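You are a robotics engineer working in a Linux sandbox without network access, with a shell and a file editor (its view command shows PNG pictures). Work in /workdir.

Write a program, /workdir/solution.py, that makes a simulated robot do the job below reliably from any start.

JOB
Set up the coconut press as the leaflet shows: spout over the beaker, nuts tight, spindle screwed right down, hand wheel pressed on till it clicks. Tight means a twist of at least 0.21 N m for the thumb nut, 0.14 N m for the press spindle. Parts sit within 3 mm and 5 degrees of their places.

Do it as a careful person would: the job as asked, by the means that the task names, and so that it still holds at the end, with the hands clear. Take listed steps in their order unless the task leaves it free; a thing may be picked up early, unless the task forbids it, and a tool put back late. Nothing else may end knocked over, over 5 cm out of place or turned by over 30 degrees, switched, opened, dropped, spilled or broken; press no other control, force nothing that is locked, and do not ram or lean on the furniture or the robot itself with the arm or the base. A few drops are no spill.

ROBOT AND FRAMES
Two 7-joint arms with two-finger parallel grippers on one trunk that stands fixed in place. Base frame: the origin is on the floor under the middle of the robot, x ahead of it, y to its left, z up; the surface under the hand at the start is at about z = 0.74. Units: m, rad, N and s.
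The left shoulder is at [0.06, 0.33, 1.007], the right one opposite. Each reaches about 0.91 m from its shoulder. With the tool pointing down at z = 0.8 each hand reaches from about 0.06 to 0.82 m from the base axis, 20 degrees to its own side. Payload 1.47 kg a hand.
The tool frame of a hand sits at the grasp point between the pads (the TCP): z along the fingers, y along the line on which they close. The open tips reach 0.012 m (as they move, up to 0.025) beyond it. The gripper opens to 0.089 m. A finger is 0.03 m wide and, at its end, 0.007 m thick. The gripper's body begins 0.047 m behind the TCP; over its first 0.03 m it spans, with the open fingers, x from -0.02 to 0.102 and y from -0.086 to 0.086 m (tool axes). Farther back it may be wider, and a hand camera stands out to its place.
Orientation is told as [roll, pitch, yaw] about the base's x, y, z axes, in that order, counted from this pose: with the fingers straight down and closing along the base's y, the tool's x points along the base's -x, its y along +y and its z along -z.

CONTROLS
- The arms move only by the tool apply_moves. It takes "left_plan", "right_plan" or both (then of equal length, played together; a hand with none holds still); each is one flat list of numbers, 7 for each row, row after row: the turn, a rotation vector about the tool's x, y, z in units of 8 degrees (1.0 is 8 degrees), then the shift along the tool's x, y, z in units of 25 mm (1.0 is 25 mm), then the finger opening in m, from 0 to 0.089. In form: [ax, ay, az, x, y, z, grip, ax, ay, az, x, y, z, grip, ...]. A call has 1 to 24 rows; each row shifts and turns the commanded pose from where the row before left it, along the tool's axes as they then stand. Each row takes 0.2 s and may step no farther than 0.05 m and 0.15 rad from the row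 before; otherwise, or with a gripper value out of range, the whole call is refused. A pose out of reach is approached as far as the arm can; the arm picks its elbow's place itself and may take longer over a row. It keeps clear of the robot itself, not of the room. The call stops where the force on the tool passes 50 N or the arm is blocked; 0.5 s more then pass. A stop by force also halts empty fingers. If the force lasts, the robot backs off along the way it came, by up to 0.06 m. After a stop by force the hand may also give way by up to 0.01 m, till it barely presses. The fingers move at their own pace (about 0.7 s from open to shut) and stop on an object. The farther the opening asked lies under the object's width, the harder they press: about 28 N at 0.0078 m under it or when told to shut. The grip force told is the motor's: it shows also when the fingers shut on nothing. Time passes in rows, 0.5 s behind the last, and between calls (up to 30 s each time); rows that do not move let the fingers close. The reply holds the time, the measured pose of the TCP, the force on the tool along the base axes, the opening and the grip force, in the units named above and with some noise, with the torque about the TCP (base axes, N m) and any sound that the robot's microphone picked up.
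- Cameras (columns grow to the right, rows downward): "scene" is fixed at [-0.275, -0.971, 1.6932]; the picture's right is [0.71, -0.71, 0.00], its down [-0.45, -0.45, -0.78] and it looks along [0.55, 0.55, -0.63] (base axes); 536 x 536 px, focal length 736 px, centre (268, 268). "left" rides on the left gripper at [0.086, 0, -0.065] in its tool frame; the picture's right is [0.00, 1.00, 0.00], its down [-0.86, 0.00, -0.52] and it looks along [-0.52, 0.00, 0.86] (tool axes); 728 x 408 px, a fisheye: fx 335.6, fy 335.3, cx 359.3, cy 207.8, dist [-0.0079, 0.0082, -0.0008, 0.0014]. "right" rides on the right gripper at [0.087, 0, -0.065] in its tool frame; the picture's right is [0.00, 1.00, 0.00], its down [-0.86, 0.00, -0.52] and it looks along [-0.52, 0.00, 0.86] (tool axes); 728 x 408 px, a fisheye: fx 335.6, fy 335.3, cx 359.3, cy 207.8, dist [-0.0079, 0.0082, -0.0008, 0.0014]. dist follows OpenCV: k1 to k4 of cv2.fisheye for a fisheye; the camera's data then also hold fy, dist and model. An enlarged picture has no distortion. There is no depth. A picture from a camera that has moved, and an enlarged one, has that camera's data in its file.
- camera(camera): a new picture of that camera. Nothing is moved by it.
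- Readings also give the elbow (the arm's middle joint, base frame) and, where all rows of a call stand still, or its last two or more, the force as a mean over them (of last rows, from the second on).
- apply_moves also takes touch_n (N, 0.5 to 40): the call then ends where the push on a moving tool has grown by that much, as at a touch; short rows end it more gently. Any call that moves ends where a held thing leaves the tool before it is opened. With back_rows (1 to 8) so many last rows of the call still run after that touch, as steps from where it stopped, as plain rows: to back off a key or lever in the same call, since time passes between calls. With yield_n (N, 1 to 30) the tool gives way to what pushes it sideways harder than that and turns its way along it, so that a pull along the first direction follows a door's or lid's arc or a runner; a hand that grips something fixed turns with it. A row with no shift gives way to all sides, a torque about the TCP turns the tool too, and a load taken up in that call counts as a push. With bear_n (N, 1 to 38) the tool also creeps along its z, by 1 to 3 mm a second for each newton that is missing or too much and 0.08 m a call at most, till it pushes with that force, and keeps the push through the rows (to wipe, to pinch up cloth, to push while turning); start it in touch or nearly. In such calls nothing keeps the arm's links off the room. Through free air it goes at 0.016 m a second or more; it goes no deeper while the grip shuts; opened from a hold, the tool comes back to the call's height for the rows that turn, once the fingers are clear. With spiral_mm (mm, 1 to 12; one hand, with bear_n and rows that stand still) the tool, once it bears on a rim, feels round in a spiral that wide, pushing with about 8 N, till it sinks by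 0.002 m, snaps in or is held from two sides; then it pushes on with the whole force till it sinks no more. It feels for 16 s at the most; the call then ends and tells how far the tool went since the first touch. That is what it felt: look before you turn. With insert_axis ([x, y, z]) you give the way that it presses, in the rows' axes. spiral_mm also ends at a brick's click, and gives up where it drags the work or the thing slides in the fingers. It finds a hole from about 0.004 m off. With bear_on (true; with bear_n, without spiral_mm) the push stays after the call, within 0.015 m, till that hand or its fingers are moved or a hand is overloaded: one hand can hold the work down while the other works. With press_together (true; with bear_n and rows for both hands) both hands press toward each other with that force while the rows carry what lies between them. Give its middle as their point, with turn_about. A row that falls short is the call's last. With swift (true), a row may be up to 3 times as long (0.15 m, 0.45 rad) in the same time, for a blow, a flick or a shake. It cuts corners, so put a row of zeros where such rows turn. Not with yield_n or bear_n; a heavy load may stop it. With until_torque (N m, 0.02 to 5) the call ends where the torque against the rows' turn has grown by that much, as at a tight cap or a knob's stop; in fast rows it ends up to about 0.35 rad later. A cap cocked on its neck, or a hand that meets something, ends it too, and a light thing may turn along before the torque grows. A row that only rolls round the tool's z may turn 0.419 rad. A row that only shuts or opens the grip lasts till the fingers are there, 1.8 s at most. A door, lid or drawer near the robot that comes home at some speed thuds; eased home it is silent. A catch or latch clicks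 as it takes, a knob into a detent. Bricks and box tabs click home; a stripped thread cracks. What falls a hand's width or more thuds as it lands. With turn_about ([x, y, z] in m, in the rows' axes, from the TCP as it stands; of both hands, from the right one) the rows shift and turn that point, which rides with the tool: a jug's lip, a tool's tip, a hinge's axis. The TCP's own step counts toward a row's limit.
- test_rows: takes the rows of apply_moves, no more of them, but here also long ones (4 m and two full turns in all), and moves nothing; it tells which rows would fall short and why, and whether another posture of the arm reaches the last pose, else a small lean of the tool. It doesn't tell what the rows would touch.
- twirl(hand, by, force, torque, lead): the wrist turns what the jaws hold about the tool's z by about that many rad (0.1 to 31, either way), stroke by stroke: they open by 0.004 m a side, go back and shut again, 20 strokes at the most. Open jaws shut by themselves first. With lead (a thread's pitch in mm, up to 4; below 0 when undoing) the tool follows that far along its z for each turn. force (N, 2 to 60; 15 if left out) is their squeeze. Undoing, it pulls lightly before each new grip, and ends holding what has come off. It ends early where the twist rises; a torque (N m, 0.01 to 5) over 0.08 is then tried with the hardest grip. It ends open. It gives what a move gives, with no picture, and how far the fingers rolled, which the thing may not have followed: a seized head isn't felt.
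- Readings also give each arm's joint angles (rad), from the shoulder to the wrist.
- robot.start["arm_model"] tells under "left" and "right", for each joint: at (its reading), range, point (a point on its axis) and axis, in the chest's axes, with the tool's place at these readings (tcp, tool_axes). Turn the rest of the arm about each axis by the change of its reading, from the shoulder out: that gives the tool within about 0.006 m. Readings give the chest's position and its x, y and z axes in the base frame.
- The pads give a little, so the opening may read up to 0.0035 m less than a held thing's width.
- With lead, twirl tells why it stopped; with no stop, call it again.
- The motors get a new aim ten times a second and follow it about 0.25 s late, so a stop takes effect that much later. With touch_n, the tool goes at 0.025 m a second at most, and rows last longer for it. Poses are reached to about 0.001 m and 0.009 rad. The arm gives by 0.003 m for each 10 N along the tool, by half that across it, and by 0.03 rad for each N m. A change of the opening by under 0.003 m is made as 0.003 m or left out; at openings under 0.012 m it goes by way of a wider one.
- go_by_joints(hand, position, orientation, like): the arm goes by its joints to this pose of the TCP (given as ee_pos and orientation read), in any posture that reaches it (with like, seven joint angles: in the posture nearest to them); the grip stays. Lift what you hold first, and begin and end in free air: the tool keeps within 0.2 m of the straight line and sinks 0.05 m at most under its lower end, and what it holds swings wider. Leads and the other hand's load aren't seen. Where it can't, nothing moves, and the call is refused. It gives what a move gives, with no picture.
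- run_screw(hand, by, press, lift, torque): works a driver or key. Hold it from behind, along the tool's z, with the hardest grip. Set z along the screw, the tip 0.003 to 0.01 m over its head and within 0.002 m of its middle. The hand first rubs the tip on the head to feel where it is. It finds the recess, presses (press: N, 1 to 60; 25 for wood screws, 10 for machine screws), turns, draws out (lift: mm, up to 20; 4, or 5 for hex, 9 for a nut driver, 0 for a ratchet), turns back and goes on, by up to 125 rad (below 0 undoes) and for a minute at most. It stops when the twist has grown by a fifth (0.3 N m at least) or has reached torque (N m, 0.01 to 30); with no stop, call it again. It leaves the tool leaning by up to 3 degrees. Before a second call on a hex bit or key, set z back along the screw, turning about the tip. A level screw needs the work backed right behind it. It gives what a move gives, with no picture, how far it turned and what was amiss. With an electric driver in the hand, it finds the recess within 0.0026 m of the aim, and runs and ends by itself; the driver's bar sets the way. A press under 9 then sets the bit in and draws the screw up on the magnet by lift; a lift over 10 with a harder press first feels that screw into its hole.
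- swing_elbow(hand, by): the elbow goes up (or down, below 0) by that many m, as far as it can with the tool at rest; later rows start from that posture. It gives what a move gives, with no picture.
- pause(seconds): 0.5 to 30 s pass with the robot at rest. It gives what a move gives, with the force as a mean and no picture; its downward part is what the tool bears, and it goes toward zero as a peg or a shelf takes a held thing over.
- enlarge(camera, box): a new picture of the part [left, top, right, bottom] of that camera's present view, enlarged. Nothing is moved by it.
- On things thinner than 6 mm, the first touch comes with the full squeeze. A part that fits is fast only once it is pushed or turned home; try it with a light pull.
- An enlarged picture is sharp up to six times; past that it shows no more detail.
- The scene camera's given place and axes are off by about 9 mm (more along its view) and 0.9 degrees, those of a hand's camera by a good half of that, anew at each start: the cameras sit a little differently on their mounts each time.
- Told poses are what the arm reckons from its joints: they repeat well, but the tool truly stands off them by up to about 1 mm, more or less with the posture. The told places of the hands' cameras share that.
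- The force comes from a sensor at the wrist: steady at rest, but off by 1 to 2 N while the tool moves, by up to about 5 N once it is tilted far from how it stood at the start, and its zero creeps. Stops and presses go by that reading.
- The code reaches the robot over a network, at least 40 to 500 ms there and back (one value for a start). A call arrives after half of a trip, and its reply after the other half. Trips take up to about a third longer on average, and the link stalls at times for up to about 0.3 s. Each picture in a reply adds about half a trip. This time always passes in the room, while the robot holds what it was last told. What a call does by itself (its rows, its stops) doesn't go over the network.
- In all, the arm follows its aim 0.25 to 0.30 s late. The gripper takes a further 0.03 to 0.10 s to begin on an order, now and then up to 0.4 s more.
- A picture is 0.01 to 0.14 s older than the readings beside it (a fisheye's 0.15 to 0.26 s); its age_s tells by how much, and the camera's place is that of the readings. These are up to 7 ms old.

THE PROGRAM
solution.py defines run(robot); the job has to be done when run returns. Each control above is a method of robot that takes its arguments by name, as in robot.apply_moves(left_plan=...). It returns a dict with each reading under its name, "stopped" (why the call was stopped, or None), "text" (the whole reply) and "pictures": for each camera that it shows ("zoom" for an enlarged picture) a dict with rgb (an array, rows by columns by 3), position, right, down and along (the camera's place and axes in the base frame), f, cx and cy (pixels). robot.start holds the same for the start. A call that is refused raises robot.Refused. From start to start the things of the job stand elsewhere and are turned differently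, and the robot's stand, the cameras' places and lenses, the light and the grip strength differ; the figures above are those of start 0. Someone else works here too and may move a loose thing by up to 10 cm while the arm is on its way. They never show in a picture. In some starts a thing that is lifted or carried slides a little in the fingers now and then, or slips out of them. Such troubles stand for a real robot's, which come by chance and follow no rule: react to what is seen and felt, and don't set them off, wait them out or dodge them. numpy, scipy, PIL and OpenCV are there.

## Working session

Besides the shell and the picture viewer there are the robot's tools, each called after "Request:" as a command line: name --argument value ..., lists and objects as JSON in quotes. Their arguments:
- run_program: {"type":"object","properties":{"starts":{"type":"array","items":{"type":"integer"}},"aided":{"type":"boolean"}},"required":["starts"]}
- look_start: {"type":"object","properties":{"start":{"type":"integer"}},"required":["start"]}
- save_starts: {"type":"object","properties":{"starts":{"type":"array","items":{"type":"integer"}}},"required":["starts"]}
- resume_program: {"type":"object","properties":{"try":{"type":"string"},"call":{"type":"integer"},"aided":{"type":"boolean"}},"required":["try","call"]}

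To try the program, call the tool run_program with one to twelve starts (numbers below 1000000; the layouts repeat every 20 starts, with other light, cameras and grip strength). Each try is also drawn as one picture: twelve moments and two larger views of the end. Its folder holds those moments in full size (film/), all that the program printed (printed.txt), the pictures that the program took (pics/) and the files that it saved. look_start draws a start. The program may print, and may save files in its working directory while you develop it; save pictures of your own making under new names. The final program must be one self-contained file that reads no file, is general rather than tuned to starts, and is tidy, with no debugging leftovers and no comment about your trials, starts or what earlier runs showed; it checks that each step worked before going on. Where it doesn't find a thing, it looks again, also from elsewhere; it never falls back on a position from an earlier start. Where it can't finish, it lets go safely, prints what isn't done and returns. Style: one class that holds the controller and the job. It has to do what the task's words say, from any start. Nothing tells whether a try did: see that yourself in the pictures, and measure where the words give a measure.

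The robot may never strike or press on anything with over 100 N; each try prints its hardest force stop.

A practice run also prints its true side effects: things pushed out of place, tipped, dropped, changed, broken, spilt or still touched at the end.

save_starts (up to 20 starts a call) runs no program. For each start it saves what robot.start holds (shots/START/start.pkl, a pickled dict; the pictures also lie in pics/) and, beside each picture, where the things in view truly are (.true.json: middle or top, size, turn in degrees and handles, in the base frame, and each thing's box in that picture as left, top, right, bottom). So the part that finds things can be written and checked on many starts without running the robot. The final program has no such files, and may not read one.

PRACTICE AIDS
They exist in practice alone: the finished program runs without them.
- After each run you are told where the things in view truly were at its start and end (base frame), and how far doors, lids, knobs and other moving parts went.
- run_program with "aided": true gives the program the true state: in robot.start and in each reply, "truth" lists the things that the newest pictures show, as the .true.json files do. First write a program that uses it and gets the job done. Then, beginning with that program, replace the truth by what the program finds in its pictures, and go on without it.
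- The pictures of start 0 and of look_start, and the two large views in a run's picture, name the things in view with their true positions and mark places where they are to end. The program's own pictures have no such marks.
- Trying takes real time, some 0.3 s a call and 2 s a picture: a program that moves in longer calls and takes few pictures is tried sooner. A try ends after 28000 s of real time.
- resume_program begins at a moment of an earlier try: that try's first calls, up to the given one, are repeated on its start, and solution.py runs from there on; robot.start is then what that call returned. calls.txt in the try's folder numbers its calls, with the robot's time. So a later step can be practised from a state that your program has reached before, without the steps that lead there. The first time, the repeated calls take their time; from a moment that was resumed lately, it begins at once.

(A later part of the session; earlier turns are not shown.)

```bash
cd /workdir && cat src/h_job.py
```

```text
    # ------------------------------------------------------------- picking and placing

    def reach_for(self, name, aim):
        """Brings the open fingers around a part, correcting the aim by sight on the way."""
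        self.travel(backed_off(self.arm, aim()))
        score = self.measure(name, self.look_at(name), 10 * MM)
        self.move(aim() @ shift(z=-0.05), aim(), step=5 * MM, touch_n=TOUCH)
        if not self.has_reached(aim(), 2 * MM):
            self.shunned.append(aim())
            raise Trouble(f"the fingers didn't get around the {name}")
        if self.state["stopped"]:
            self.go(raised(self.arm.aim, MM))
        self.measure(name, self.look_at(name), least=score / 2)

    def pick(self, name, move):
        def aim():
            return self.poses[name] @ move.take @ grasp.pose

        grasp, seated = move.grasp, self.in_press(name, self.poses[name])
        self.use(move.hand)
        self.set_grip(grasp.release if seated else grasp.opening)
        self.reach_for(name, aim)
        offset = (inverse(self.tool) @ aim())[:3, 3] * [1, 0, 1]
        self.set_grip(grasp.squeeze)
        self.load = SimpleNamespace(name=name, grasp=grasp, source=self.poses.pop(name),
                                    hold=shift(*offset) @ inverse(grasp.pose))
        taken = self.arm.aim
        lift = raised(taken, PARTS[name].free if seated else 5 * MM)
        if not self.is_holding() or not self.move(lift, step=5 * MM, touch_n=3 * TOUCH):
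            self.release()
            raise Trouble(f"the {name} doesn't come up with the fingers")
        if not seated:
            self.go(lifted(taken), step=0.015)

    def sink(self, goal):
        """Lowers the load as long as it gives; returns how far above the goal it came to rest."""
        while True:
            before = self.tool[2, 3]
            free = self.move(raised(goal, -1.5 * MM), step=3 * MM, touch_n=TOUCH)
            if not self.is_holding():
                raise Trouble(f"the {self.load.name} slipped out")
            height = self.tool[2, 3] - goal[2, 3]
            if free or height < SEATED or before - self.tool[2, 3] < 1.5 * MM:
                return height
            goal = at_height(self.tool, goal[2, 3])

    def insert(self, name, move):
        """Brings the load down into its seat, feeling around where it comes to rest too high."""
        def aim():
            return self.seat(name) @ move.give @ inverse(self.load.hold)

        def take_aim(span):
            view = self.look(placed(shape_of(name), self.seat(name)) + self.carried(self.tool)
                             + placed(shape_of(part.parent), self.poses[part.parent]))
            self.measure_hold(view)
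            spread = (2, 2, 2, 0, 0, 1) if lean(self.tool) > 40 * DEG else LEVEL
            self.measure(part.parent, view, span, spread)

        part = PARTS[name]
        self.travel(raised(aim(), part.free + 0.012))
        for span in (5 * MM, 2 * MM):
            take_aim(span)
            self.go(raised(aim(), part.free), step=5 * MM)
        if name == "cake":
            return self.lower_cake(aim())
        height = self.sink(raised(aim(), 2 * MM * (name == "plate")))
        for offset in SEARCH:
            if height < SEATED:
                return None
            self.go(raised(self.arm.aim, 3 * MM))
            self.measure_hold(self.look(self.carried(self.tool)))
            goal = shift(offset.real, offset.imag) @ aim()
            self.go(at_height(goal, self.arm.aim[2, 3]))
            height = self.sink(goal)
        self.go(raised(aim(), part.free))
        raise Trouble(f"the {name} doesn't go into its place")

    def lower_cake(self, goal):
        """Lowers the cake as deep into the basket as the fingers can open there."""
        deepest = self.poses["basket"][2, 3] + 51 * MM + tip_reach(self.load.grasp.width)
        goal = at_height(goal, max(goal[2, 3], deepest))
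        self.move(goal, step=4 * MM, touch_n=TOUCH)
        if self.tool[2, 3] - goal[2, 3] > 6 * MM:
            raise Trouble("the cake doesn't go into the basket")

    def release(self):
        """Opens the fingers and draws them back; in the basket they first come off its wall."""
        load, self.load = self.load, None
        self.poses[load.name] = self.tool @ load.hold
        self.set_grip(load.grasp.release)
        if load.name == "cake":
            self.set_grip(load.grasp.width if self.in_press("cake", self.poses["cake"]) else OPEN)
        self.withdraw()

    def withdraw(self):
        self.go(self.arm.aim @ shift(z=-0.03), backed_off(self.arm, self.arm.aim), step=8 * MM,
                within=np.inf)

    def lay_down(self, place):
        """Puts the load on a bare place on the table."""
        goal = place @ inverse(self.load.hold)
        self.travel(lifted(goal))
        self.move(raised(goal, 5 * MM), raised(goal, -MM), step=4 * MM, touch_n=TOUCH)
        self.release()

    def free_hand(self):
        """After a trouble: puts down what the hand still holds and gets clear."""
        if self.load and self.is_gripping():
            name, grasp, source = self.load.name, self.load.grasp, self.load.source
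            up = column(self.arm, self.arm.aim, self.arm.aim[2, 3] + PARTS[name].free)
            if not self.move(*up, step=5 * MM, touch_n=3 * TOUCH):
                return self.release()
            back = [] if self.in_press(name, source) else [source]
            for place in itertools.chain(back, self.free_places(name, self.tool)):
                cost, spin = self.best_spin(name, place, self.hand, grasp)
                if np.isfinite(cost):
                    return self.lay_down(place @ spin)
            raise Trouble(f"there is no room to put the {name} down")
        if self.load:
            return self.release()
        if self.is_gripping():
            self.set_grip(min(OPEN, self.reading("finger_gap") + 0.012))
        self.withdraw()

    def hover_over(self, name):
        """Brings the finger tips just over a part's top; returns the pose in which they touch."""
        pose, tips = self.poses[name], ON_TOP[name]
        strains = {hand: self.best_spin(name, pose, hand, tips) for hand in HANDS}
        self.use(min(HANDS, key=lambda hand: strains[hand][0] + (hand != self.hand)))
        if np.isinf(strains[self.hand][0]):
            raise Trouble(f"no hand gets at the {name}")
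        top = pose @ strains[self.hand][1] @ tips.pose
        self.set_grip(tips.opening)
        self.travel(backed_off(self.arm, top))
        self.move(raised(top, 0.02), raised(top, 3 * MM), step=4 * MM, touch_n=TOUCH)
        return top

    def press_home(self):
        """Pushes on the middle of the wheel, harder each time, till it clicks."""
        self.hover_over("wheel")
        self.move(raised(self.arm.aim, -0.012), step=2 * MM, touch_n=TOUCH)
        for force in (14, 22, 30, 36, 40):
            if self.move(raised(self.arm.aim, -0.036), step=1.6 * MM, touch_n=force):
                self.move(raised(self.arm.aim, 0.036), step=4 * MM)
            if "snap" in self.heard or "click" in self.heard:
                return self.withdraw()
        raise Trouble("the wheel doesn't click")

    def centre_cake(self):
        """Slides the cake to the middle of the basket with the finger tips lightly on its top."""
        top = self.hover_over("cake")
        unloaded = self.reading("force")[2]
        while self.reading("force")[2] < unloaded + 2.2 and self.tool[2, 3] > top[2, 3] - 8 * MM:
            self.go(raised(self.arm.aim, -0.4 * MM))
        offset = (self.seat("cake") - self.poses["cake"])[:2, 3]
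        self.go(shift(*offset) @ self.arm.aim, step=0.5 * MM)
        self.withdraw()

    def place(self, name):
        """Brings a part into its seat, by way of the table if it has to be taken anew."""
        for _ in range(MOVES):
            if apart(self.poses[name], self.seat(name)) < 0.025 and self.is_seated(name):
                return
            if name in self.unsure:
                self.find_again(name)
            self.unsure.add(name)
            if name == "cake" and self.in_press(name, self.poses[name]):
                self.centre_cake()
                continue
            move = self.plan(name)
            self.pick(name, move)
            if self.in_press(name, move.goal):
                self.insert(name, move)
                self.release()
            else:
                self.lay_down(move.goal @ move.give)
        raise Trouble(f"the {name} doesn't stay in its place")

    # ----------------------------------------------------------------------- screwing

    def plan_strokes(self, name):
        """The hand, grasp, first yaw and length of the longest free stroke around a thread."""
        thread, centre = PARTS[name].thread, shift(*self.poses[name][:3, 3])
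        solids, best = self.solids(name), SimpleNamespace(merit=0)
        for grasp, hand in itertools.product(thread.grasps, HANDS):
            arm = self.arms[hand]
            yaws = bearing(arm, centre[:3, 3]) + np.arange(135, -136, -15) * DEG
            strains = [max(strain(arm, raised(centre, z) @ turn(z=yaw) @ grasp.pose,
                                  grasp.release, solids) for z in (0.02, -thread.travel))
                       for yaw in yaws]
            for first, last in itertools.combinations(range(len(yaws)), 2):
                cost = max(strains[first:last + 1]) + 3 * grasp.cost + 0.3 * (hand != self.hand)
                if (last - first) / (3 + cost) > best.merit:
                    best = SimpleNamespace(merit=(last - first) / (3 + cost), hand=hand,
                                           grasp=grasp, yaw=yaws[first],
                                           angle=yaws[first] - yaws[last])
        if not best.merit:
            raise Trouble(f"no hand can turn the {name}")
        return best

    def twist(self, grasp, angle, pitch=0.0, **options):
        """Turns the hand clockwise about the gripped part's axis, following a thread's pitch."""
        row = 0.14 if lean(grasp.pose) > DEG else 0.3 if pitch else 0.4
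        axis = self.arm.aim @ inverse(grasp.pose)
        angles = np.linspace(0, angle, int(np.ceil(abs(angle) / row)) + 2)[1:]
        return self.follow([axis @ standing(0, 0, -pitch * by / (2 * np.pi), -by) @ grasp.pose
                            for by in angles], **options)

    def torque_about(self, name):
        lever = (self.tool - self.poses[name])[:3, 3]
        return (self.reading("moment") + np.cross(lever, self.reading("force")))[2]

    def tighten(self, name, strokes, unloaded):
        """Turns on in small steps and tells whether the twist got well over the one asked."""
        thread, torques = PARTS[name].thread, [0, 0]
        for _ in range(min(14, int(strokes.angle / 0.08))):
            self.twist(strokes.grasp, 0.08, thread.pitch / 2)
            torques.append(self.torque_about(name) - unloaded)
            if np.mean(torques[-3:]) > 1.35 * thread.torque:
                break
        return sorted(torques)[-2] > 1.15 * thread.torque

    def screw(self, name):
        """Turns a part down its thread, stroke by stroke, till it is tight."""
        def first_grip():
            x, y, z = *self.poses[name][:2, 3], top - min(sunk, thread.travel)
            return standing(x, y, z, strokes.yaw) @ grasp.pose

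        thread, strokes = PARTS[name].thread, self.plan_strokes(name)
        grasp, top, stiff = strokes.grasp, self.seat(name)[2, 3], False
        sunk, advance = top - self.poses[name][2, 3], thread.pitch * strokes.angle / (2 * np.pi)
        self.use(strokes.hand)
        self.set_grip(grasp.opening)
        self.reach_for(name, first_grip)
        while sunk < 1.5 * thread.travel + 4 * advance:
            self.go(first_grip())
            unloaded, start = self.torque_about(name), self.arm.aim
            self.set_grip(grasp.squeeze)
            if stiff and self.tighten(name, strokes, unloaded):
                self.set_grip(grasp.opening)
                self.withdraw()
                if (self.is_seated(name, thread.travel)
                        and self.poses[name][2, 3] < top - thread.travel + SEATED):
                    return
                raise Trouble(f"the {name} is tight but not down")
            stiff = not stiff and not self.twist(grasp, strokes.angle, thread.pitch,
                                                 until_torque=0.6 * thread.torque)
            sunk += advance
            self.set_grip(grasp.release)
            rolls = [split_pose(self.arm, pose)[5] for pose in (self.arm.aim, start)]
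            self.twist(grasp, rolls[0] - rolls[1])
        raise Trouble(f"the {name} doesn't get tight")

    # ------------------------------------------------------------------------ the job

    def get_ready(self):
        for self.hand in reversed(HANDS):
            self.follow([at_height(self.tool, z) for z in np.linspace(self.tool[2, 3], REST_Z, 6)])
            self.straighten()
        for x in SURVEY_LINES[:-1]:
            try:
                return self.take_stock(x)
            except Trouble as trouble:
                print(f"Looking again: {trouble}.")
        self.take_stock(SURVEY_LINES[-1])

    def fit(self, name):
        """Puts a part in its place and makes it fast, starting anew when something goes wrong."""
        self.shunned, self.heard = [], ""
        for attempt in range(ATTEMPTS):
            try:
                if attempt:
                    self.free_hand()
                    self.rest()
                    self.look_around(name)
                self.place(name)
                if PARTS[name].thread:
                    self.screw(name)
                if name == "wheel":
                    self.press_home()
                return self.fitted.append(name)
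            except (Trouble, self.robot.Refused) as trouble:
                print(f"Trouble with the {name}: {trouble}.")
        raise DeadEnd(f"the {name} could not be fitted")

    def set_up(self):
        try:
            self.get_ready()
            for name in PARTS:
                self.fit(name)
            print("The press is set up.")
        except (Trouble, DeadEnd, self.robot.Refused) as reason:
            missing = ", ".join(name for name in PARTS if name not in self.fitted)
            print(f"Stopped: {reason}. Not done: {missing}.")
        try:
            self.free_hand()
            self.rest()
        except (Trouble, self.robot.Refused) as trouble:
            print(f"The {self.hand} hand could not be brought clear: {trouble}.")


def run(robot):
    CoconutPress(robot).set_up()
```

```bash
cd /workdir && cat dev_log.py dev_drop.py mk.sh st.sh raw.sh ed.py rl.py pv.py; ls runs | tail -30; df -h . | tail -1
```

```text
import pickle,time,traceback
np.set_printoptions(precision=1,suppress=True,linewidth=200)
T0=time.time(); LOG=open('log.txt','w'); TRUTH={}; SNAP={}
def say(*a): print(*a,file=LOG,flush=True)
CENTRE={'base':(0,-.0313,.098),'pan':(0,-.015,.013),'beaker':(0,0,.0205),'basket':(0,0,.031),'cake':(0,0,.024),'plate':(0,0,.019),'bar':(0,0,.0105),'nut':(0,0,.008),'spindle':(0,0,.0365),'wheel':(0,0,.016),'holder':(0,0,.015)}
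def terr(name,pose):
    T=[t for t in TRUTH.get('now',[]) if t['name'].split()[-1]==kind(name)]
    if not T or kind(name) not in CENTRE: return f'at {(pose[:3,3]-[0,0,.74])*1000} lean {lean(pose)/DEG:.1f}'
    c=apply(pose,CENTRE[kind(name)]); t=min(T,key=lambda t:np.linalg.norm(c-t['centre']))
    y=f" yaw {wrap(heading(pose)-t['yaw']*DEG)/DEG:.1f}" if name in('pan','base') else ''
    return f"err {(c-t['centre'])*1000} lean {lean(pose)/DEG:.1f}/{t['tilt']}{y} true {t['centre']}"
class Spy:
    def __init__(s,robot): s.r=robot; s.start=robot.start; s.Refused=robot.Refused; s.n=0; s.t=0
    def __getattr__(s,name):
        def call(**k):
            r=getattr(s.r,name)(**k); s.n+=1; s.t=r.get('time_s',s.t)
            h=k.get('hand') or ('left' if 'left_plan' in k else 'right' if 'right_plan' in k else None)
            o={a:(round(b,3) if isinstance(b,float) else b) for a,b in k.items() if a not in('left_plan','right_plan','hand','like','position','orientation')}
            if h:
                x={a:b for a,b in r.items() if not a.startswith(('left','right','chest','text','pictures','truth','time_s','stopped ')) and b is not None}
                say(f"  #{s.n} t{s.t:.0f} {name[:5]} {h[0]} {o or ''} p",np.array(r[h+'_ee_pos'])*1000-[0,0,740],'o',r[h+'_orientation'],'F',r[h+'_force'],'M',r[h+'_moment'],'g',round(r[h+'_finger_gap']*1000,1),r[h+'_finger_force'],'J',np.array(r[h+'_joint angles']),x or '')
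            elif name!='pause':
                say(f"  #{s.n} {name} {o}"); TRUTH['now']=r.get('truth') or []
                j=s.job; SNAP[s.n]=dict(hand=j.hand,tool=j.tool,gap=float(j.reading('finger_gap')),poses=dict(j.poses),load=j.load and SimpleNamespace(**vars(j.load)),corr={h:j.arms[h].correction for h in HANDS},truth=TRUTH['now'],table=j.table,fitted=list(j.fitted))
            return r
        return call
def traced(fn,before=None,after=None):
    def call(j,*a,**k):
        if before: say(f'#{j.robot.n} t{j.robot.t:.0f}/{time.time()-T0:.0f} >',fn.__name__,before(j,*a,**k))
        t=time.process_time()
        try: r=fn(j,*a,**k)
        except (Trouble,DeadEnd) as e:
            say(f'#{j.robot.n} !!',fn.__name__,e); raise
        if after: say(f'#{j.robot.n} <',fn.__name__,after(j,r,*a,**k),f'({time.process_time()-t:.1f}s)')
        return r
    setattr(CoconutPress,fn.__name__,call)
C_=CoconutPress
for f_ in (C_.place,C_.screw,C_.find_again): traced(f_,lambda j,n,*a,**k:n)
traced(C_.free_hand,lambda j:'')
traced(C_.take_stock,lambda j,x:x)
traced(C_.calibrate_camera,None,lambda j,r:f"{j.hand} {r[:3,3]*1000} {rotation_vector(r)*1000} "+terr('base',j.poses['base']))
traced(C_.measure,None,lambda j,r,n,*a,**k:f'{n} {r:.2f} '+terr(n,j.poses[n]))
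traced(C_.measure_hold,None,lambda j,r,*a:f"{j.load.name} {r:.2f} slid {(j.load.hold-inverse(j.load.grasp.pose))[:3,3]*1000} {rotation_vector(j.load.hold@j.load.grasp.pose)/DEG} "+terr(j.load.name,j.tool@j.load.hold))
traced(C_.is_seated,None,lambda j,r,n,*a:f"{n} {r} off {(j.poses[n]-j.seat(n))[:3,3]*1000} {FITS[-2:]} "+terr(n,j.poses[n]))
traced(C_.inspect,None,lambda j,r,n,s:f"{r[1]:.2f} at {s[:2,3]*1000} "+(f"tilt {tilt_of(r[0]):.0f} "+terr(n,r[0]) if r[1] else ''))
traced(C_.look_around,lambda j,n:n,lambda j,r,n:terr('base',j.poses['base']))
traced(C_.centre_cake,lambda j:'')
traced(C_.press_home,lambda j:'')
FOUND=[]
def find_fallen(*a,_f=find_fallen):
    r=_f(*a); FOUND.append(round(r[1],2)); return r
def find_spindle(*a,_f=find_spindle):
    r=_f(*a); FOUND.append(round(r[1],2)); return r
def find_standing(v,w,_f=find_standing):
    r=_f(v,w)
    if r[1]<.45: say('weak',w,round(r[1],2))
    return r
traced(C_.plan,None,lambda j,r,n:f"{n} {r.hand} grasp {[g is r.grasp for g in PARTS[n].grasps+FALLEN_GRASPS.get(kind(n),[])].index(True)} cost {r.cost:.2f} take {heading(r.take)/DEG:.0f} give {heading(r.give)/DEG:.0f} {'' if j.in_press(n,r.goal) else 'RELAY '+str(r.goal[:3,3]*1000)+str(round(tilt_of(r.goal)))}")
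traced(C_.plan_strokes,None,lambda j,r,n:f"{n} {r.hand} pitch {lean(r.grasp.pose)/DEG:.0f} angle {r.angle:.1f}")
traced(C_.sink,None,lambda j,r,*a:f'{r*1000:.1f}')
traced(C_.tighten,None,lambda j,r,*a:f'{r}')
FITS=[]
def settle(*a,_f=settle,**k):
    p,s=_f(*a,**k); FITS.append(f'{s:.2f} z{p[2,3]*1000-740:.1f} l{lean(p)/DEG:.1f}'); return p,s
def calibrate(*a,_f=calibrate):
    r=_f(*a); say('calib score',round(r[2],3)); return r
def run(robot):
    spy=Spy(robot); spy.job=j=CoconutPress(spy)
    try: j.set_up()
    except Exception: say(traceback.format_exc()); print(traceback.format_exc()[-400:])
    pickle.dump(SNAP,open('snap.pkl','wb'))


def run(robot,_run=run):
    rng=np.random.default_rng(int(abs(sum(robot.start['left_ee_pos'])+sum(robot.start['right_ee_pos']))*1e4)+int(robot.start['pictures']['left']['f']*100))
    names=['beaker','pan','basket','cake','plate','plate','bar','first nut','second nut','spindle','spindle','wheel','wheel']
    todo=set(rng.choice(names,3)); say('DROPS',todo); print('drops',*todo)
    travel,go=C_.travel,C_.go
    def travel2(j,goal):
        j.cut=j.load and j.load.name in todo and apart(goal@j.load.hold,j.seat(j.load.name))<.01 and (goal,rng.uniform(.01,.09))
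        try: travel(j,goal)
        finally: j.cut=None
    def go2(j,*w,**k):
        if getattr(j,'cut',None) and w and apart(w[-1],j.cut[0])<j.cut[1]:
            i=[apart(p,j.cut[0])<j.cut[1] for p in w].index(True); go(j,*w[:max(i,1)]); n=j.load.name
            todo.discard(n); say('DROP',n,((j.tool@j.load.hold)-j.seat(n))[:3,3]*1000); j.set_grip(min(OPEN,j.load.grasp.width+.02)); raise Trouble('test drop')
        go(j,*w,**k)
    C_.travel,C_.go=travel2,go2
    global ATTEMPTS; ATTEMPTS=4
    _run(robot)
#!/bin/bash
cd /workdir; cat src/*.py dev_log.py > solution.py; python3 -m py_compile solution.py && awk 'length>100{print FILENAME": "FNR" long"}' src/*.py
#!/bin/bash
# st.sh run from-pattern [to-pattern]
for d in runs/$1*; do echo "== $d"; grep -v '^  ' $d/log.txt | sed 's/ true \[[^]]*\]//; s/ lean 0.0\/0//; s/ ([0-9.]*s)$//' | awk -v a="${2:-.}" -v b="${3:-@@@}" '$0~a{f=1} f&&$0~b{exit} f' | cut -c1-170; done
#!/bin/bash
# raw.sh run from to
awk -v a=$2 -v b=$3 '{n=$1; sub("#","",n); if(n+0>=a && n+0<=b) print}' runs/$1/log.txt | grep -v " enlarge " | sed 's/stopped in row \([0-9]*\) ([a-z]* hand): the force on the tool changed by as much as was asked[^}]*/touch \1/; s/ J \[[^]]*\]//; s/ apply / /' | cut -c1-${4:-230}
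import glob
def sub(a,b,count=1):
    hits=[f for f in sorted(glob.glob('/workdir/src/*.py')) if a in open(f).read()]
    n=sum(open(f).read().count(a) for f in hits)
    assert n==count,(n,a)
    for f in hits:
        s=open(f).read(); open(f,'w').write(s.replace(a,b))
def redef(name,text):
    """replace a whole def"""
    import re
    for f in sorted(glob.glob('/workdir/src/*.py')):
        L=open(f).read().split('\n')
        for i,l in enumerate(L):
            m=re.match(r'( *)def '+name+r'\(',l)
            if m:
                j=i+1
                while j<len(L) and (not L[j].strip() or len(L[j])-len(L[j].lstrip())>len(m[1])): j+=1
                k=j
                while not L[j-1].strip(): j-=1
                if text is None: L[i:k]=[]
                else: L[i:j]=text.strip('\n').split('\n')
                open(f,'w').write('\n'.join(L)); return
    raise KeyError(name)
from lib import *
import json,time
from PIL import Image
class Run:
    def __init__(s,name):
        s.dir=glob.glob(f'/workdir/runs/{name}')[0]; s.snap=pickle.load(open(s.dir+'/snap.pkl','rb'))
        fs=sorted([f for f in glob.glob(s.dir+'/pics/*.png') if '/000_' not in f],key=lambda f:int(f.split('/')[-1].split('_')[0]))
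        assert len(fs)==len(s.snap),(len(fs),len(s.snap))
        s.file=dict(zip(sorted(s.snap),fs))
    def get(s,n):
        n=max(k for k in s.snap if k<=n); d=SimpleNamespace(**s.snap[n]); f=s.file[n]
        p=json.load(open(f[:-4]+'.json')); p['rgb']=np.array(Image.open(f).convert('RGB'))
        d.view=make_view(p,camera_pose(p)@d.corr[d.hand],placed(fingers(d.gap),d.tool)); d.file=f; d.n=n
        d.solids=lambda *w:[x for k,q in d.poses.items() if k not in w for x in placed(shape_of(k),q)]
        return d
CENTRE={'base':(0,-.0313,.098),'pan':(0,-.015,.013),'beaker':(0,0,.0205),'basket':(0,0,.031),'cake':(0,0,.024),'plate':(0,0,.019),'bar':(0,0,.0105),'nut':(0,0,.008),'spindle':(0,0,.0365),'wheel':(0,0,.016),'holder':(0,0,.015)}
def truth_of(d,name,pose):
    T=[t for t in d.truth if t['name'].split()[-1]==kind(name)]
    c=apply(pose,CENTRE[kind(name)]); return min(T,key=lambda t:np.linalg.norm(c-t['centre'])) if T else None
def terr(d,name,pose):
    t=truth_of(d,name,pose)
    if t is None: return np.full(5,np.nan)
    return np.round(np.r_[(apply(pose,CENTRE[kind(name)])-t['centre'])*1000,wrap(heading(pose)-t['yaw']*DEG)/DEG,lean(pose)/DEG],1)
from rl import *
import sys
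# pv.py size cols run:n[:name,name] ...
ims=[]
for a in sys.argv[3:]:
    a=a.split(':'); d=Run(a[0]).get(int(a[1])); it=[]
    for n in (a[2].split(',') if len(a)>2 else []):
        it.append((shape_of(d.load.name),d.tool@d.load.hold) if n=='load' else (shape_of(n),d.poses[n]))
    ims.append(overlay(d.view,it,int(sys.argv[1]),3*MM))
sheet(ims,int(sys.argv[2]))
033_start110
033_start111
033_start113
033_start115
033_start119
034_start109
034_start110
034_start119
034_start18
034_start2
034_start22
034_start46
034_start47
035_start109
035_start110
035_start119
035_start18
035_start2
035_start22
036_start123
036_start124
036_start125
036_start126
036_start128
036_start129
036_start132
036_start134
036_start136
036_start137
036_start157
/dev/vda        252G  2.1G   80G   3% /
```

```bash
cd /workdir && for r in 036_start137 036_start129; do echo $r; n=$(grep -n "> place cake" runs/$r/log.txt | head -1 | cut -d: -f1); sed -n "$n,+60p" runs/$r/log.txt | grep -v " enlarge " | sed 's/ J \[[^]]*\]//; s/ o \[[^]]*\]//; s/ M \[[^]]*\]//; s/ apply / /' | cut -c1-200 | sed -n 1,40p; done; cat dev_cake.py
```

```text
036_start137
#154 t316/552 > place cake
#154 < plan cake left grasp 0 cost 1.33 take -15 give -45  (1.0s)
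  #155 t319 l  p [484.7  48.3 205.5] F [-0.5, 0.4, -0.2] g 74.4 0.1 
  #156 t322 l  p [297.7 243.  204.9] F [-0.3, 0.1, -0.3] g 74.4 0.1 
  #157 t324 l  p [297.9 242.4 138.6] F [-0.1, 0.2, -0.1] g 74.4 0.1 
#159 < measure cake 0.75 err [0.  0.1 0. ] lean 0.0/0 true [0.298, 0.243, 0.768] (0.2s)
  #160 t330 l {'touch_n': 4} p [297.6 243.   64.1] F [-0.2, 0.0, 0.0] g 74.4 0.0 
#162 < measure cake 0.59 err [ 0.1 -0.   0. ] lean 0.0/0 true [0.298, 0.243, 0.768] (0.2s)
  #163 t333 l  p [297.9 242.9  65. ] F [-0.3, 0.3, 0.1] g 44.0 0.0 
  #164 t334 l  p [297.7 242.9  63.9] F [-0.3, 0.4, 0.0] g 57.6 0.1 
  #165 t335 l  p [297.7 242.9  63.9] F [-0.4, 0.4, 0.1] g 88.8 0.0 
  #166 t338 l  p [298.  242.8 139.1] F [-0.2, 0.4, -0.2] g 88.8 0.0 
#166 !! place the cake doesn't come up with the fingers
#166 t338/583 > free_hand 
  #167 t341 l  p [297.6 243.1 214.5] F [-0.1, 0.4, 0.1] g 88.8 0.1 
  #168 t343 l  p [298.1 243.2 330.4] F [-0.3, 0.4, 0.0] g 88.8 0.0 
  #169 t346 l  p [360.6 519.5 331.2] F [-0.4, 0.2, -0.1] g 88.8 0.1 
  #170 t347 go_by l  p [360.1 519.8 329.9] F [-0.5, 0.2, -0.1] g 88.8 0.2 
#170 t347/595 > look_around cake
  #171 t350 l  p [500.  540.9 330. ] F [-0.4, 0.5, -0.1] g 88.8 0.1 
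  #172 t351 l  p [499.4 539.7 319.7] F [-0.5, 0.4, -0.2] g 88.8 0.1 
  #174 camera {'camera': 'left'}
  #175 t354 l  p [499.5 539.8 319.7] F [-0.3, 0.4, -0.1] g 88.8 0.1 
  #176 t357 l  p [500.1 329.8 320.3] F [-0.6, 0.3, 0.2] g 88.8 0.0 
  #178 camera {'camera': 'left'}
  #179 t361 l  p [500.  120.2 319.7] F [-0.4, 0.5, -0.2] g 88.8 0.0 
  #180 t362 l  p [500.1 120.6 319.7] F [-0.2, 0.6, 0.0] g 88.8 0.0 
  #182 camera {'camera': 'left'}
  #183 t365 l  p [500.1 120.4 330.1] F [-0.4, 0.4, -0.2] g 88.8 0.0 
  #184 t369 l  p [359.7 520.2 330. ] F [-0.3, 0.3, -0.3] g 88.8 0.0 
  #185 t370 go_by l  p [359.9 519.8 330. ] F [-0.2, 0.2, 0.0] g 88.8 0.1 
  #186 t372 r  p [ 501.1 -540.3  329.5] F [0.3, 0.2, 0.2] g 61.6 0.1 
  #187 t374 r  p [ 499.5 -539.8  320.1] F [0.4, 0.2, 0.5] g 62.0 0.1 
  #188 t375 r  p [ 499.6 -539.7  320.1] F [0.4, 0.2, 0.4] g 88.8 0.0 
  #190 camera {'camera': 'right'}
  #191 t379 r  p [ 499.6 -329.3  320.3] F [0.5, 0.3, 0.5] g 88.8 0.0 
  #192 t380 r  p [ 499.6 -329.8  320.3] F [0.2, 0.3, 0.5] g 88.8 0.0 
  #194 camera {'camera': 'right'}
  #195 t385 r  p [ 499.6 -120.5  319.6] F [0.2, 0.3, 0.4] g 88.8 0.1 
  #196 t386 r  p [ 499.5 -120.5  319.5] F [0.4, 0.3, 0.5] g 88.8 0.1 
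036_start129
#240 t477/896 > place cake
#240 < plan cake left grasp 0 cost 1.04 take 30 give -135  (1.0s)
  #241 t479 l  p [410.5 105.8 207.1] F [-0.3, -0.2, 0.2] g 74.5 0.0 
  #242 t484 l  p [435.2 493.  207.4] F [0.7, 0.0, 0.4] g 74.5 0.1 
  #243 t485 l  p [435.6 491.6 138.8] F [-0.2, -0.3, 0.6] g 74.5 0.0 
#245 < measure cake 0.72 err [0.2 0.7 0. ] lean 0.0/0 true [0.435, 0.491, 0.768] (0.1s)
  #246 t491 l {'touch_n': 4} p [435.1 491.5  64.7] F [-0.2, -0.3, 0.5] g 74.5 0.1 
#248 < measure cake 0.61 err [0.  0.5 0. ] lean 0.0/0 true [0.435, 0.491, 0.768] (0.1s)
  #249 t493 l  p [435.3 491.7  66. ] F [-1.2, -0.4, 4.5] g 44.1 20.6 
  #250 t494 l  p [434.9 491.3  64.5] F [-0.3, -0.6, 0.6] g 57.8 0.0 
  #251 t495 l  p [434.9 491.3  64.5] F [-0.3, -0.6, 0.5] g 88.9 0.0 
  #252 t498 l  p [434.6 491.8 140.1] F [-0.3, 0.0, 0.0] g 88.9 0.1 
#252 !! place the cake doesn't come up with the fingers
#252 t498/921 > free_hand 
  #253 t501 l  p [434.4 492.  214.5] F [0.0, -0.3, 0.2] g 88.9 0.0 
  #254 t503 l  p [434.4 491.1 329.9] F [0.0, -0.3, 0.6] g 88.9 0.0 
  #255 t504 l  p [360.  520.  329.7] F [-0.1, 0.0, 0.5] g 88.9 0.2 
  #256 t505 go_by l  p [360.3 519.9 329.7] F [0.0, -0.1, 0.5] g 88.9 0.0 
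#256 t505/929 > look_around cake
  #257 t508 l  p [500.1 540.  330. ] F [-0.1, -0.3, 0.3] g 88.9 0.0 
  #258 t508 l  p [500.  539.6 319.8] F [0.1, 0.0, 0.6] g 88.9 0.0 
  #260 camera {'camera': 'left'}
  #261 t511 l  p [499.9 539.6 320. ] F [0.1, 0.0, 0.5] g 88.9 0.0 
  #262 t513 l  p [499.4 329.7 321. ] F [-0.2, -0.2, 0.4] g 88.9 0.0 
  #264 camera {'camera': 'left'}
  #265 t517 l  p [500.2 119.9 320.7] F [0.1, 0.0, 0.7] g 88.9 0.0 
  #266 t518 l  p [500.1 120.4 320.6] F [-0.1, -0.3, 0.8] g 88.9 0.0 
  #268 camera {'camera': 'left'}
  #269 t520 l  p [500.1 120.4 330. ] F [-0.1, -0.2, 0.4] g 88.9 0.1 
  #270 t524 l  p [359.8 520.  329.7] F [0.0, -0.6, 0.4] g 88.9 0.1 
  #271 t525 go_by l  p [359.7 519.9 329.5] F [0.1, 0.0, 0.6] g 88.9 0.1 
  #272 t528 r  p [ 500.9 -539.8  329.7] F [0.6, -0.8, 0.5] g 88.9 0.0 
  #273 t529 r  p [ 499.2 -540.4  320.8] F [0.5, 0.4, 0.9] g 88.9 0.0 
  #275 camera {'camera': 'right'}
  #276 t532 r  p [ 499.9 -329.   320.6] F [0.0, -0.2, 0.7] g 88.9 0.0 
  #277 t533 r  p [ 499.6 -329.3  319.4] F [0.3, -0.4, 0.6] g 88.9 0.1 
  #279 camera {'camera': 'right'}
  #280 t536 r  p [ 499.6 -329.3  319.5] F [0.4, -0.5, 0.4] g 88.9 0.1 
  #281 t538 r  p [ 499.7 -120.   320.3] F [0.2, -0.5, 0.7] g 88.9 0.1 
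  #283 camera {'camera': 'right'}


def run(robot):
    import json
    j=CoconutPress(robot); rng=np.random.default_rng(int(np.sum(robot.start['pictures']['left']['rgb'],dtype=np.int64)))
    for j.hand in reversed(HANDS):
        j.follow([at_height(j.tool, z) for z in np.linspace(j.tool[2, 3], REST_Z, 6)]); j.straighten()
    def cake():
        T=[t for t in robot.camera(camera='left')['truth'] if t['name'].endswith('cake')]
        return T[0] if T else None
    out=open('log.txt','w'); seq=[]
    def rows(steps):
        plan=[]; aim=j.arm.aim
        for dz,g in steps: plan+=[0,0,0,0,0,-dz/25,g*MM]; aim=raised(aim,dz*MM)
        j.arm.grip=g*MM; j.state=robot.apply_moves(left_plan=plan); st=j.state['stopped']; j.track_aim(None if st else aim)
        seq.append((round(float(j.reading('finger_gap'))*1000,1),float(j.reading('finger_force')),float(j.reading('force')[2]),bool(st)))
    G=(55.8,52.7,49.6,46.5)
    V={f'd{g}_{h}':(h,[[(0,g)]]) for g,h in ((52,35),(51,35),(50,35),(49,35),(48,35),(46.5,35),(50,37),(51,30))}
    V['near50_35']=(35,[[(0,57)],[(0,50)]])
    j.go(pointing_down(.4,.38,1.04,np.pi)); t=cake(); home=np.array(t['centre'][:2])
    for rep in range(8):
        for v in rng.permutation(list(V)):
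            t=cake()
            if not t or t['tilt']>8: print('tipped',rep); return
            h,calls=V[v]; yaw=bearing(j.arm,t['centre'])+rng.uniform(1.2,2.7); seq=[]
            g=pointing_down(*(t['centre'][:2]+rng.normal(0,.0003,2)),.744+h*MM+tip_reach(.048),yaw)
            j.arm.grip=.075; j.go(raised(g,.03),g,step=.012)
            for c in calls: rows(c)
            w=c[-1][1]; rows([(5,w),(0,w)]); rows([(15,w),(40,w),(-25,w),(0,w)])
            print(json.dumps([str(v),round(float(yaw/DEG-t['yaw']))%360,seq]),file=out,flush=True)
            back=shift(*np.clip(home-t['centre'][:2],-.01,.01))@g
            j.move(raised(back,.02),raised(back,.008),step=.008); j.set_grip(.075); j.move(raised(back,.03))
```

```bash
cd /workdir && cat runs/03[45]_*/log.txt | python3 -c "
import sys,json
for l in sys.stdin:
    try: v,y,s=json.loads(l)
    except: continue
    if ('46.5' in v or v.startswith('direct')) and any(a[3] or a[1]>8 or a[1]<.5 for a in s): print(v,y,s)
" | cut -c1-170 | head -40
```

```text
direct37 190 [[48.8, 3.0, 0.2, True], [47.3, 1.3, 0.1, True], [47.3, 1.2, -1.1, False]]
directrise36 205 [[58.8, 0.1, -0.1, False], [46.4, 1.2, -0.9, False], [46.4, 1.2, -1.1, False], [46.4, 1.0, -1.2, False]]
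directrise36 207 [[59.2, 0.1, 0.0, False], [46.7, 1.3, -1.0, False], [46.7, 1.1, -0.9, False], [46.7, 1.7, -0.7, False]]
direct37 180 [[47.3, 1.4, 0.0, True], [46.7, 1.3, -0.8, False], [46.7, 1.1, -0.5, False]]
directrise36 210 [[59.2, 0.0, 0.3, False], [46.7, 1.3, -0.6, False], [46.7, 2.1, -0.9, False], [46.7, 1.4, -0.6, False]]
direct37 162 [[49.1, 0.9, 0.1, True], [46.1, 1.5, -0.7, False], [46.1, 1.5, -0.7, False]]
directrise36 165 [[58.8, 0.0, 0.3, False], [46.1, 1.8, -0.6, False], [46.1, 1.8, -0.7, False], [46.1, 1.2, -1.0, False]]
direct37 213 [[47.3, 1.4, -0.3, True], [47.3, 1.7, -0.4, False], [47.3, 1.6, -0.5, False]]
directrise36 161 [[59.2, 0.1, 0.3, False], [46.7, 1.3, -0.3, False], [46.7, 1.4, -0.6, False], [46.7, 1.8, -0.6, False]]
directrise36 218 [[58.8, 0.0, 0.6, False], [46.4, 0.2, 1.1, True], [46.4, 0.0, 0.6, False], [46.4, 0.0, 0.7, False]]
directrise36 223 [[58.9, 0.1, 0.3, False], [46.4, 0.3, 1.3, True], [46.4, 0.1, 0.3, False], [46.4, 0.0, 0.3, False]]
directrise36 229 [[58.9, 0.1, 0.4, False], [46.4, 1.8, -0.2, False], [46.4, 1.6, -0.4, False], [46.4, 1.5, -0.4, False]]
directrise36 238 [[59.2, 0.1, 0.5, False], [47.3, 1.8, -0.6, False], [47.3, 2.0, -0.5, False], [47.3, 1.7, -0.8, False]]
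directrise36 198 [[58.9, 0.0, 0.3, False], [44.7, 3.1, -0.8, False], [44.7, 3.4, -0.7, False], [44.7, 3.0, -0.8, False]]
directrise36 199 [[59.2, 0.0, 0.4, False], [46.7, 1.7, -0.7, False], [46.7, 1.6, -0.7, False], [46.7, 1.8, -0.7, False]]
direct37 212 [[49.3, 0.1, 0.2, True], [45.5, 1.8, -0.5, False], [45.5, 2.2, -0.7, False]]
directrise36 246 [[58.9, 0.1, 0.2, False], [46.4, 0.2, 1.3, True], [46.4, 0.1, 0.3, False], [46.4, 0.0, 0.0, False]]
direct37 242 [[48.7, 0.0, 0.2, False], [46.7, 1.6, -0.4, False], [46.7, 2.1, -0.5, False]]
directrise36 215 [[59.3, 0.0, 0.4, False], [47.3, 2.7, -0.2, False], [47.6, 2.7, -0.7, False], [47.6, 2.6, -1.1, False]]
directrise36 219 [[58.5, 0.0, 0.9, False], [44.7, 0.2, 1.4, True], [44.7, 0.1, 0.2, False], [44.7, 0.0, -0.1, False]]
directrise36 216 [[58.8, 0.0, -0.2, False], [45.2, 3.5, -0.7, False], [45.5, 3.5, -0.5, False], [45.5, 3.0, -0.8, False]]
directrise36 173 [[58.8, 0.0, 0.2, False], [45.5, 3.7, -1.1, False], [45.5, 3.5, -1.2, False], [45.5, 3.4, -0.9, False]]
directrise36 173 [[58.8, 0.1, 0.1, False], [46.8, 2.5, -0.8, False], [46.8, 2.5, -0.6, False], [46.8, 1.8, -0.3, False]]
directrise36 225 [[58.5, 0.0, -0.2, False], [46.8, 5.1, 0.3, True], [46.0, 0.0, 0.0, True], [46.0, 0.0, -0.1, False]]
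directrise36 197 [[59.2, 0.0, -0.1, False], [47.2, 2.9, -1.0, False], [47.2, 3.0, -1.0, False], [47.2, 2.6, -0.8, False]]
directrise36 206 [[59.2, 0.0, 0.3, False], [47.2, 2.2, -1.1, False], [47.2, 1.6, -1.1, False], [47.2, 1.5, -1.2, False]]
directrise36 212 [[58.4, 0.1, -0.1, False], [47.2, 1.9, -1.0, False], [47.2, 1.9, -0.8, False], [47.2, 2.4, -0.8, False]]
directrise36 173 [[59.2, 0.0, -0.4, False], [47.2, 1.8, -1.4, False], [47.2, 2.9, -0.9, False], [47.2, 2.1, -0.9, False]]
directrise36 174 [[59.2, 0.0, 0.1, False], [47.2, 1.4, -1.3, False], [47.2, 2.2, -1.3, False], [47.2, 1.9, -1.0, False]]
directrise36 231 [[59.2, 0.1, -0.4, False], [46.7, 1.7, -1.4, False], [46.7, 1.9, -1.1, False], [46.7, 1.6, -1.0, False]]
directrise36 211 [[58.3, 0.1, 0.3, False], [46.4, 0.4, 2.8, True], [46.0, 0.0, 0.2, False], [46.0, 0.1, 0.6, False]]
directrise36 221 [[59.2, 0.0, 0.5, False], [46.9, 1.4, -0.7, False], [46.9, 1.9, -0.5, False], [46.9, 1.7, -0.6, False]]
direct37 198 [[48.8, 0.4, 0.5, True], [45.5, 2.3, -0.2, False], [46.0, 1.8, -0.6, False]]
directrise36 232 [[58.7, 0.1, 0.7, False], [46.4, 1.1, -0.1, False], [46.4, 1.6, -0.2, False], [46.4, 1.2, -0.4, False]]
direct37 181 [[42.9, 17.3, 5.4, False], [47.3, 1.1, -0.4, True], [47.3, 0.9, -0.1, False]]
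directrise36 189 [[58.3, 0.1, 0.5, False], [45.5, 2.0, -0.2, False], [45.5, 2.6, -0.3, False], [46.4, 4.4, -0.4, False]]
directrise36 186 [[58.3, 0.0, 0.6, False], [45.1, 2.3, -0.5, False], [45.1, 2.2, -0.6, False], [45.1, 2.4, -0.2, False]]
direct37 197 [[49.3, 0.7, 0.5, True], [46.0, 2.0, -0.7, False], [46.0, 1.9, -0.2, False]]
directrise36 240 [[58.7, 0.2, 0.6, False], [47.5, 6.5, -0.5, True], [46.4, 2.3, -0.4, False], [46.4, 1.9, -0.7, False]]
directrise36 211 [[59.2, 0.0, 0.2, False], [47.3, 1.7, -0.9, False], [47.3, 1.9, -1.1, False], [47.3, 2.0, -0.9, False]]
```

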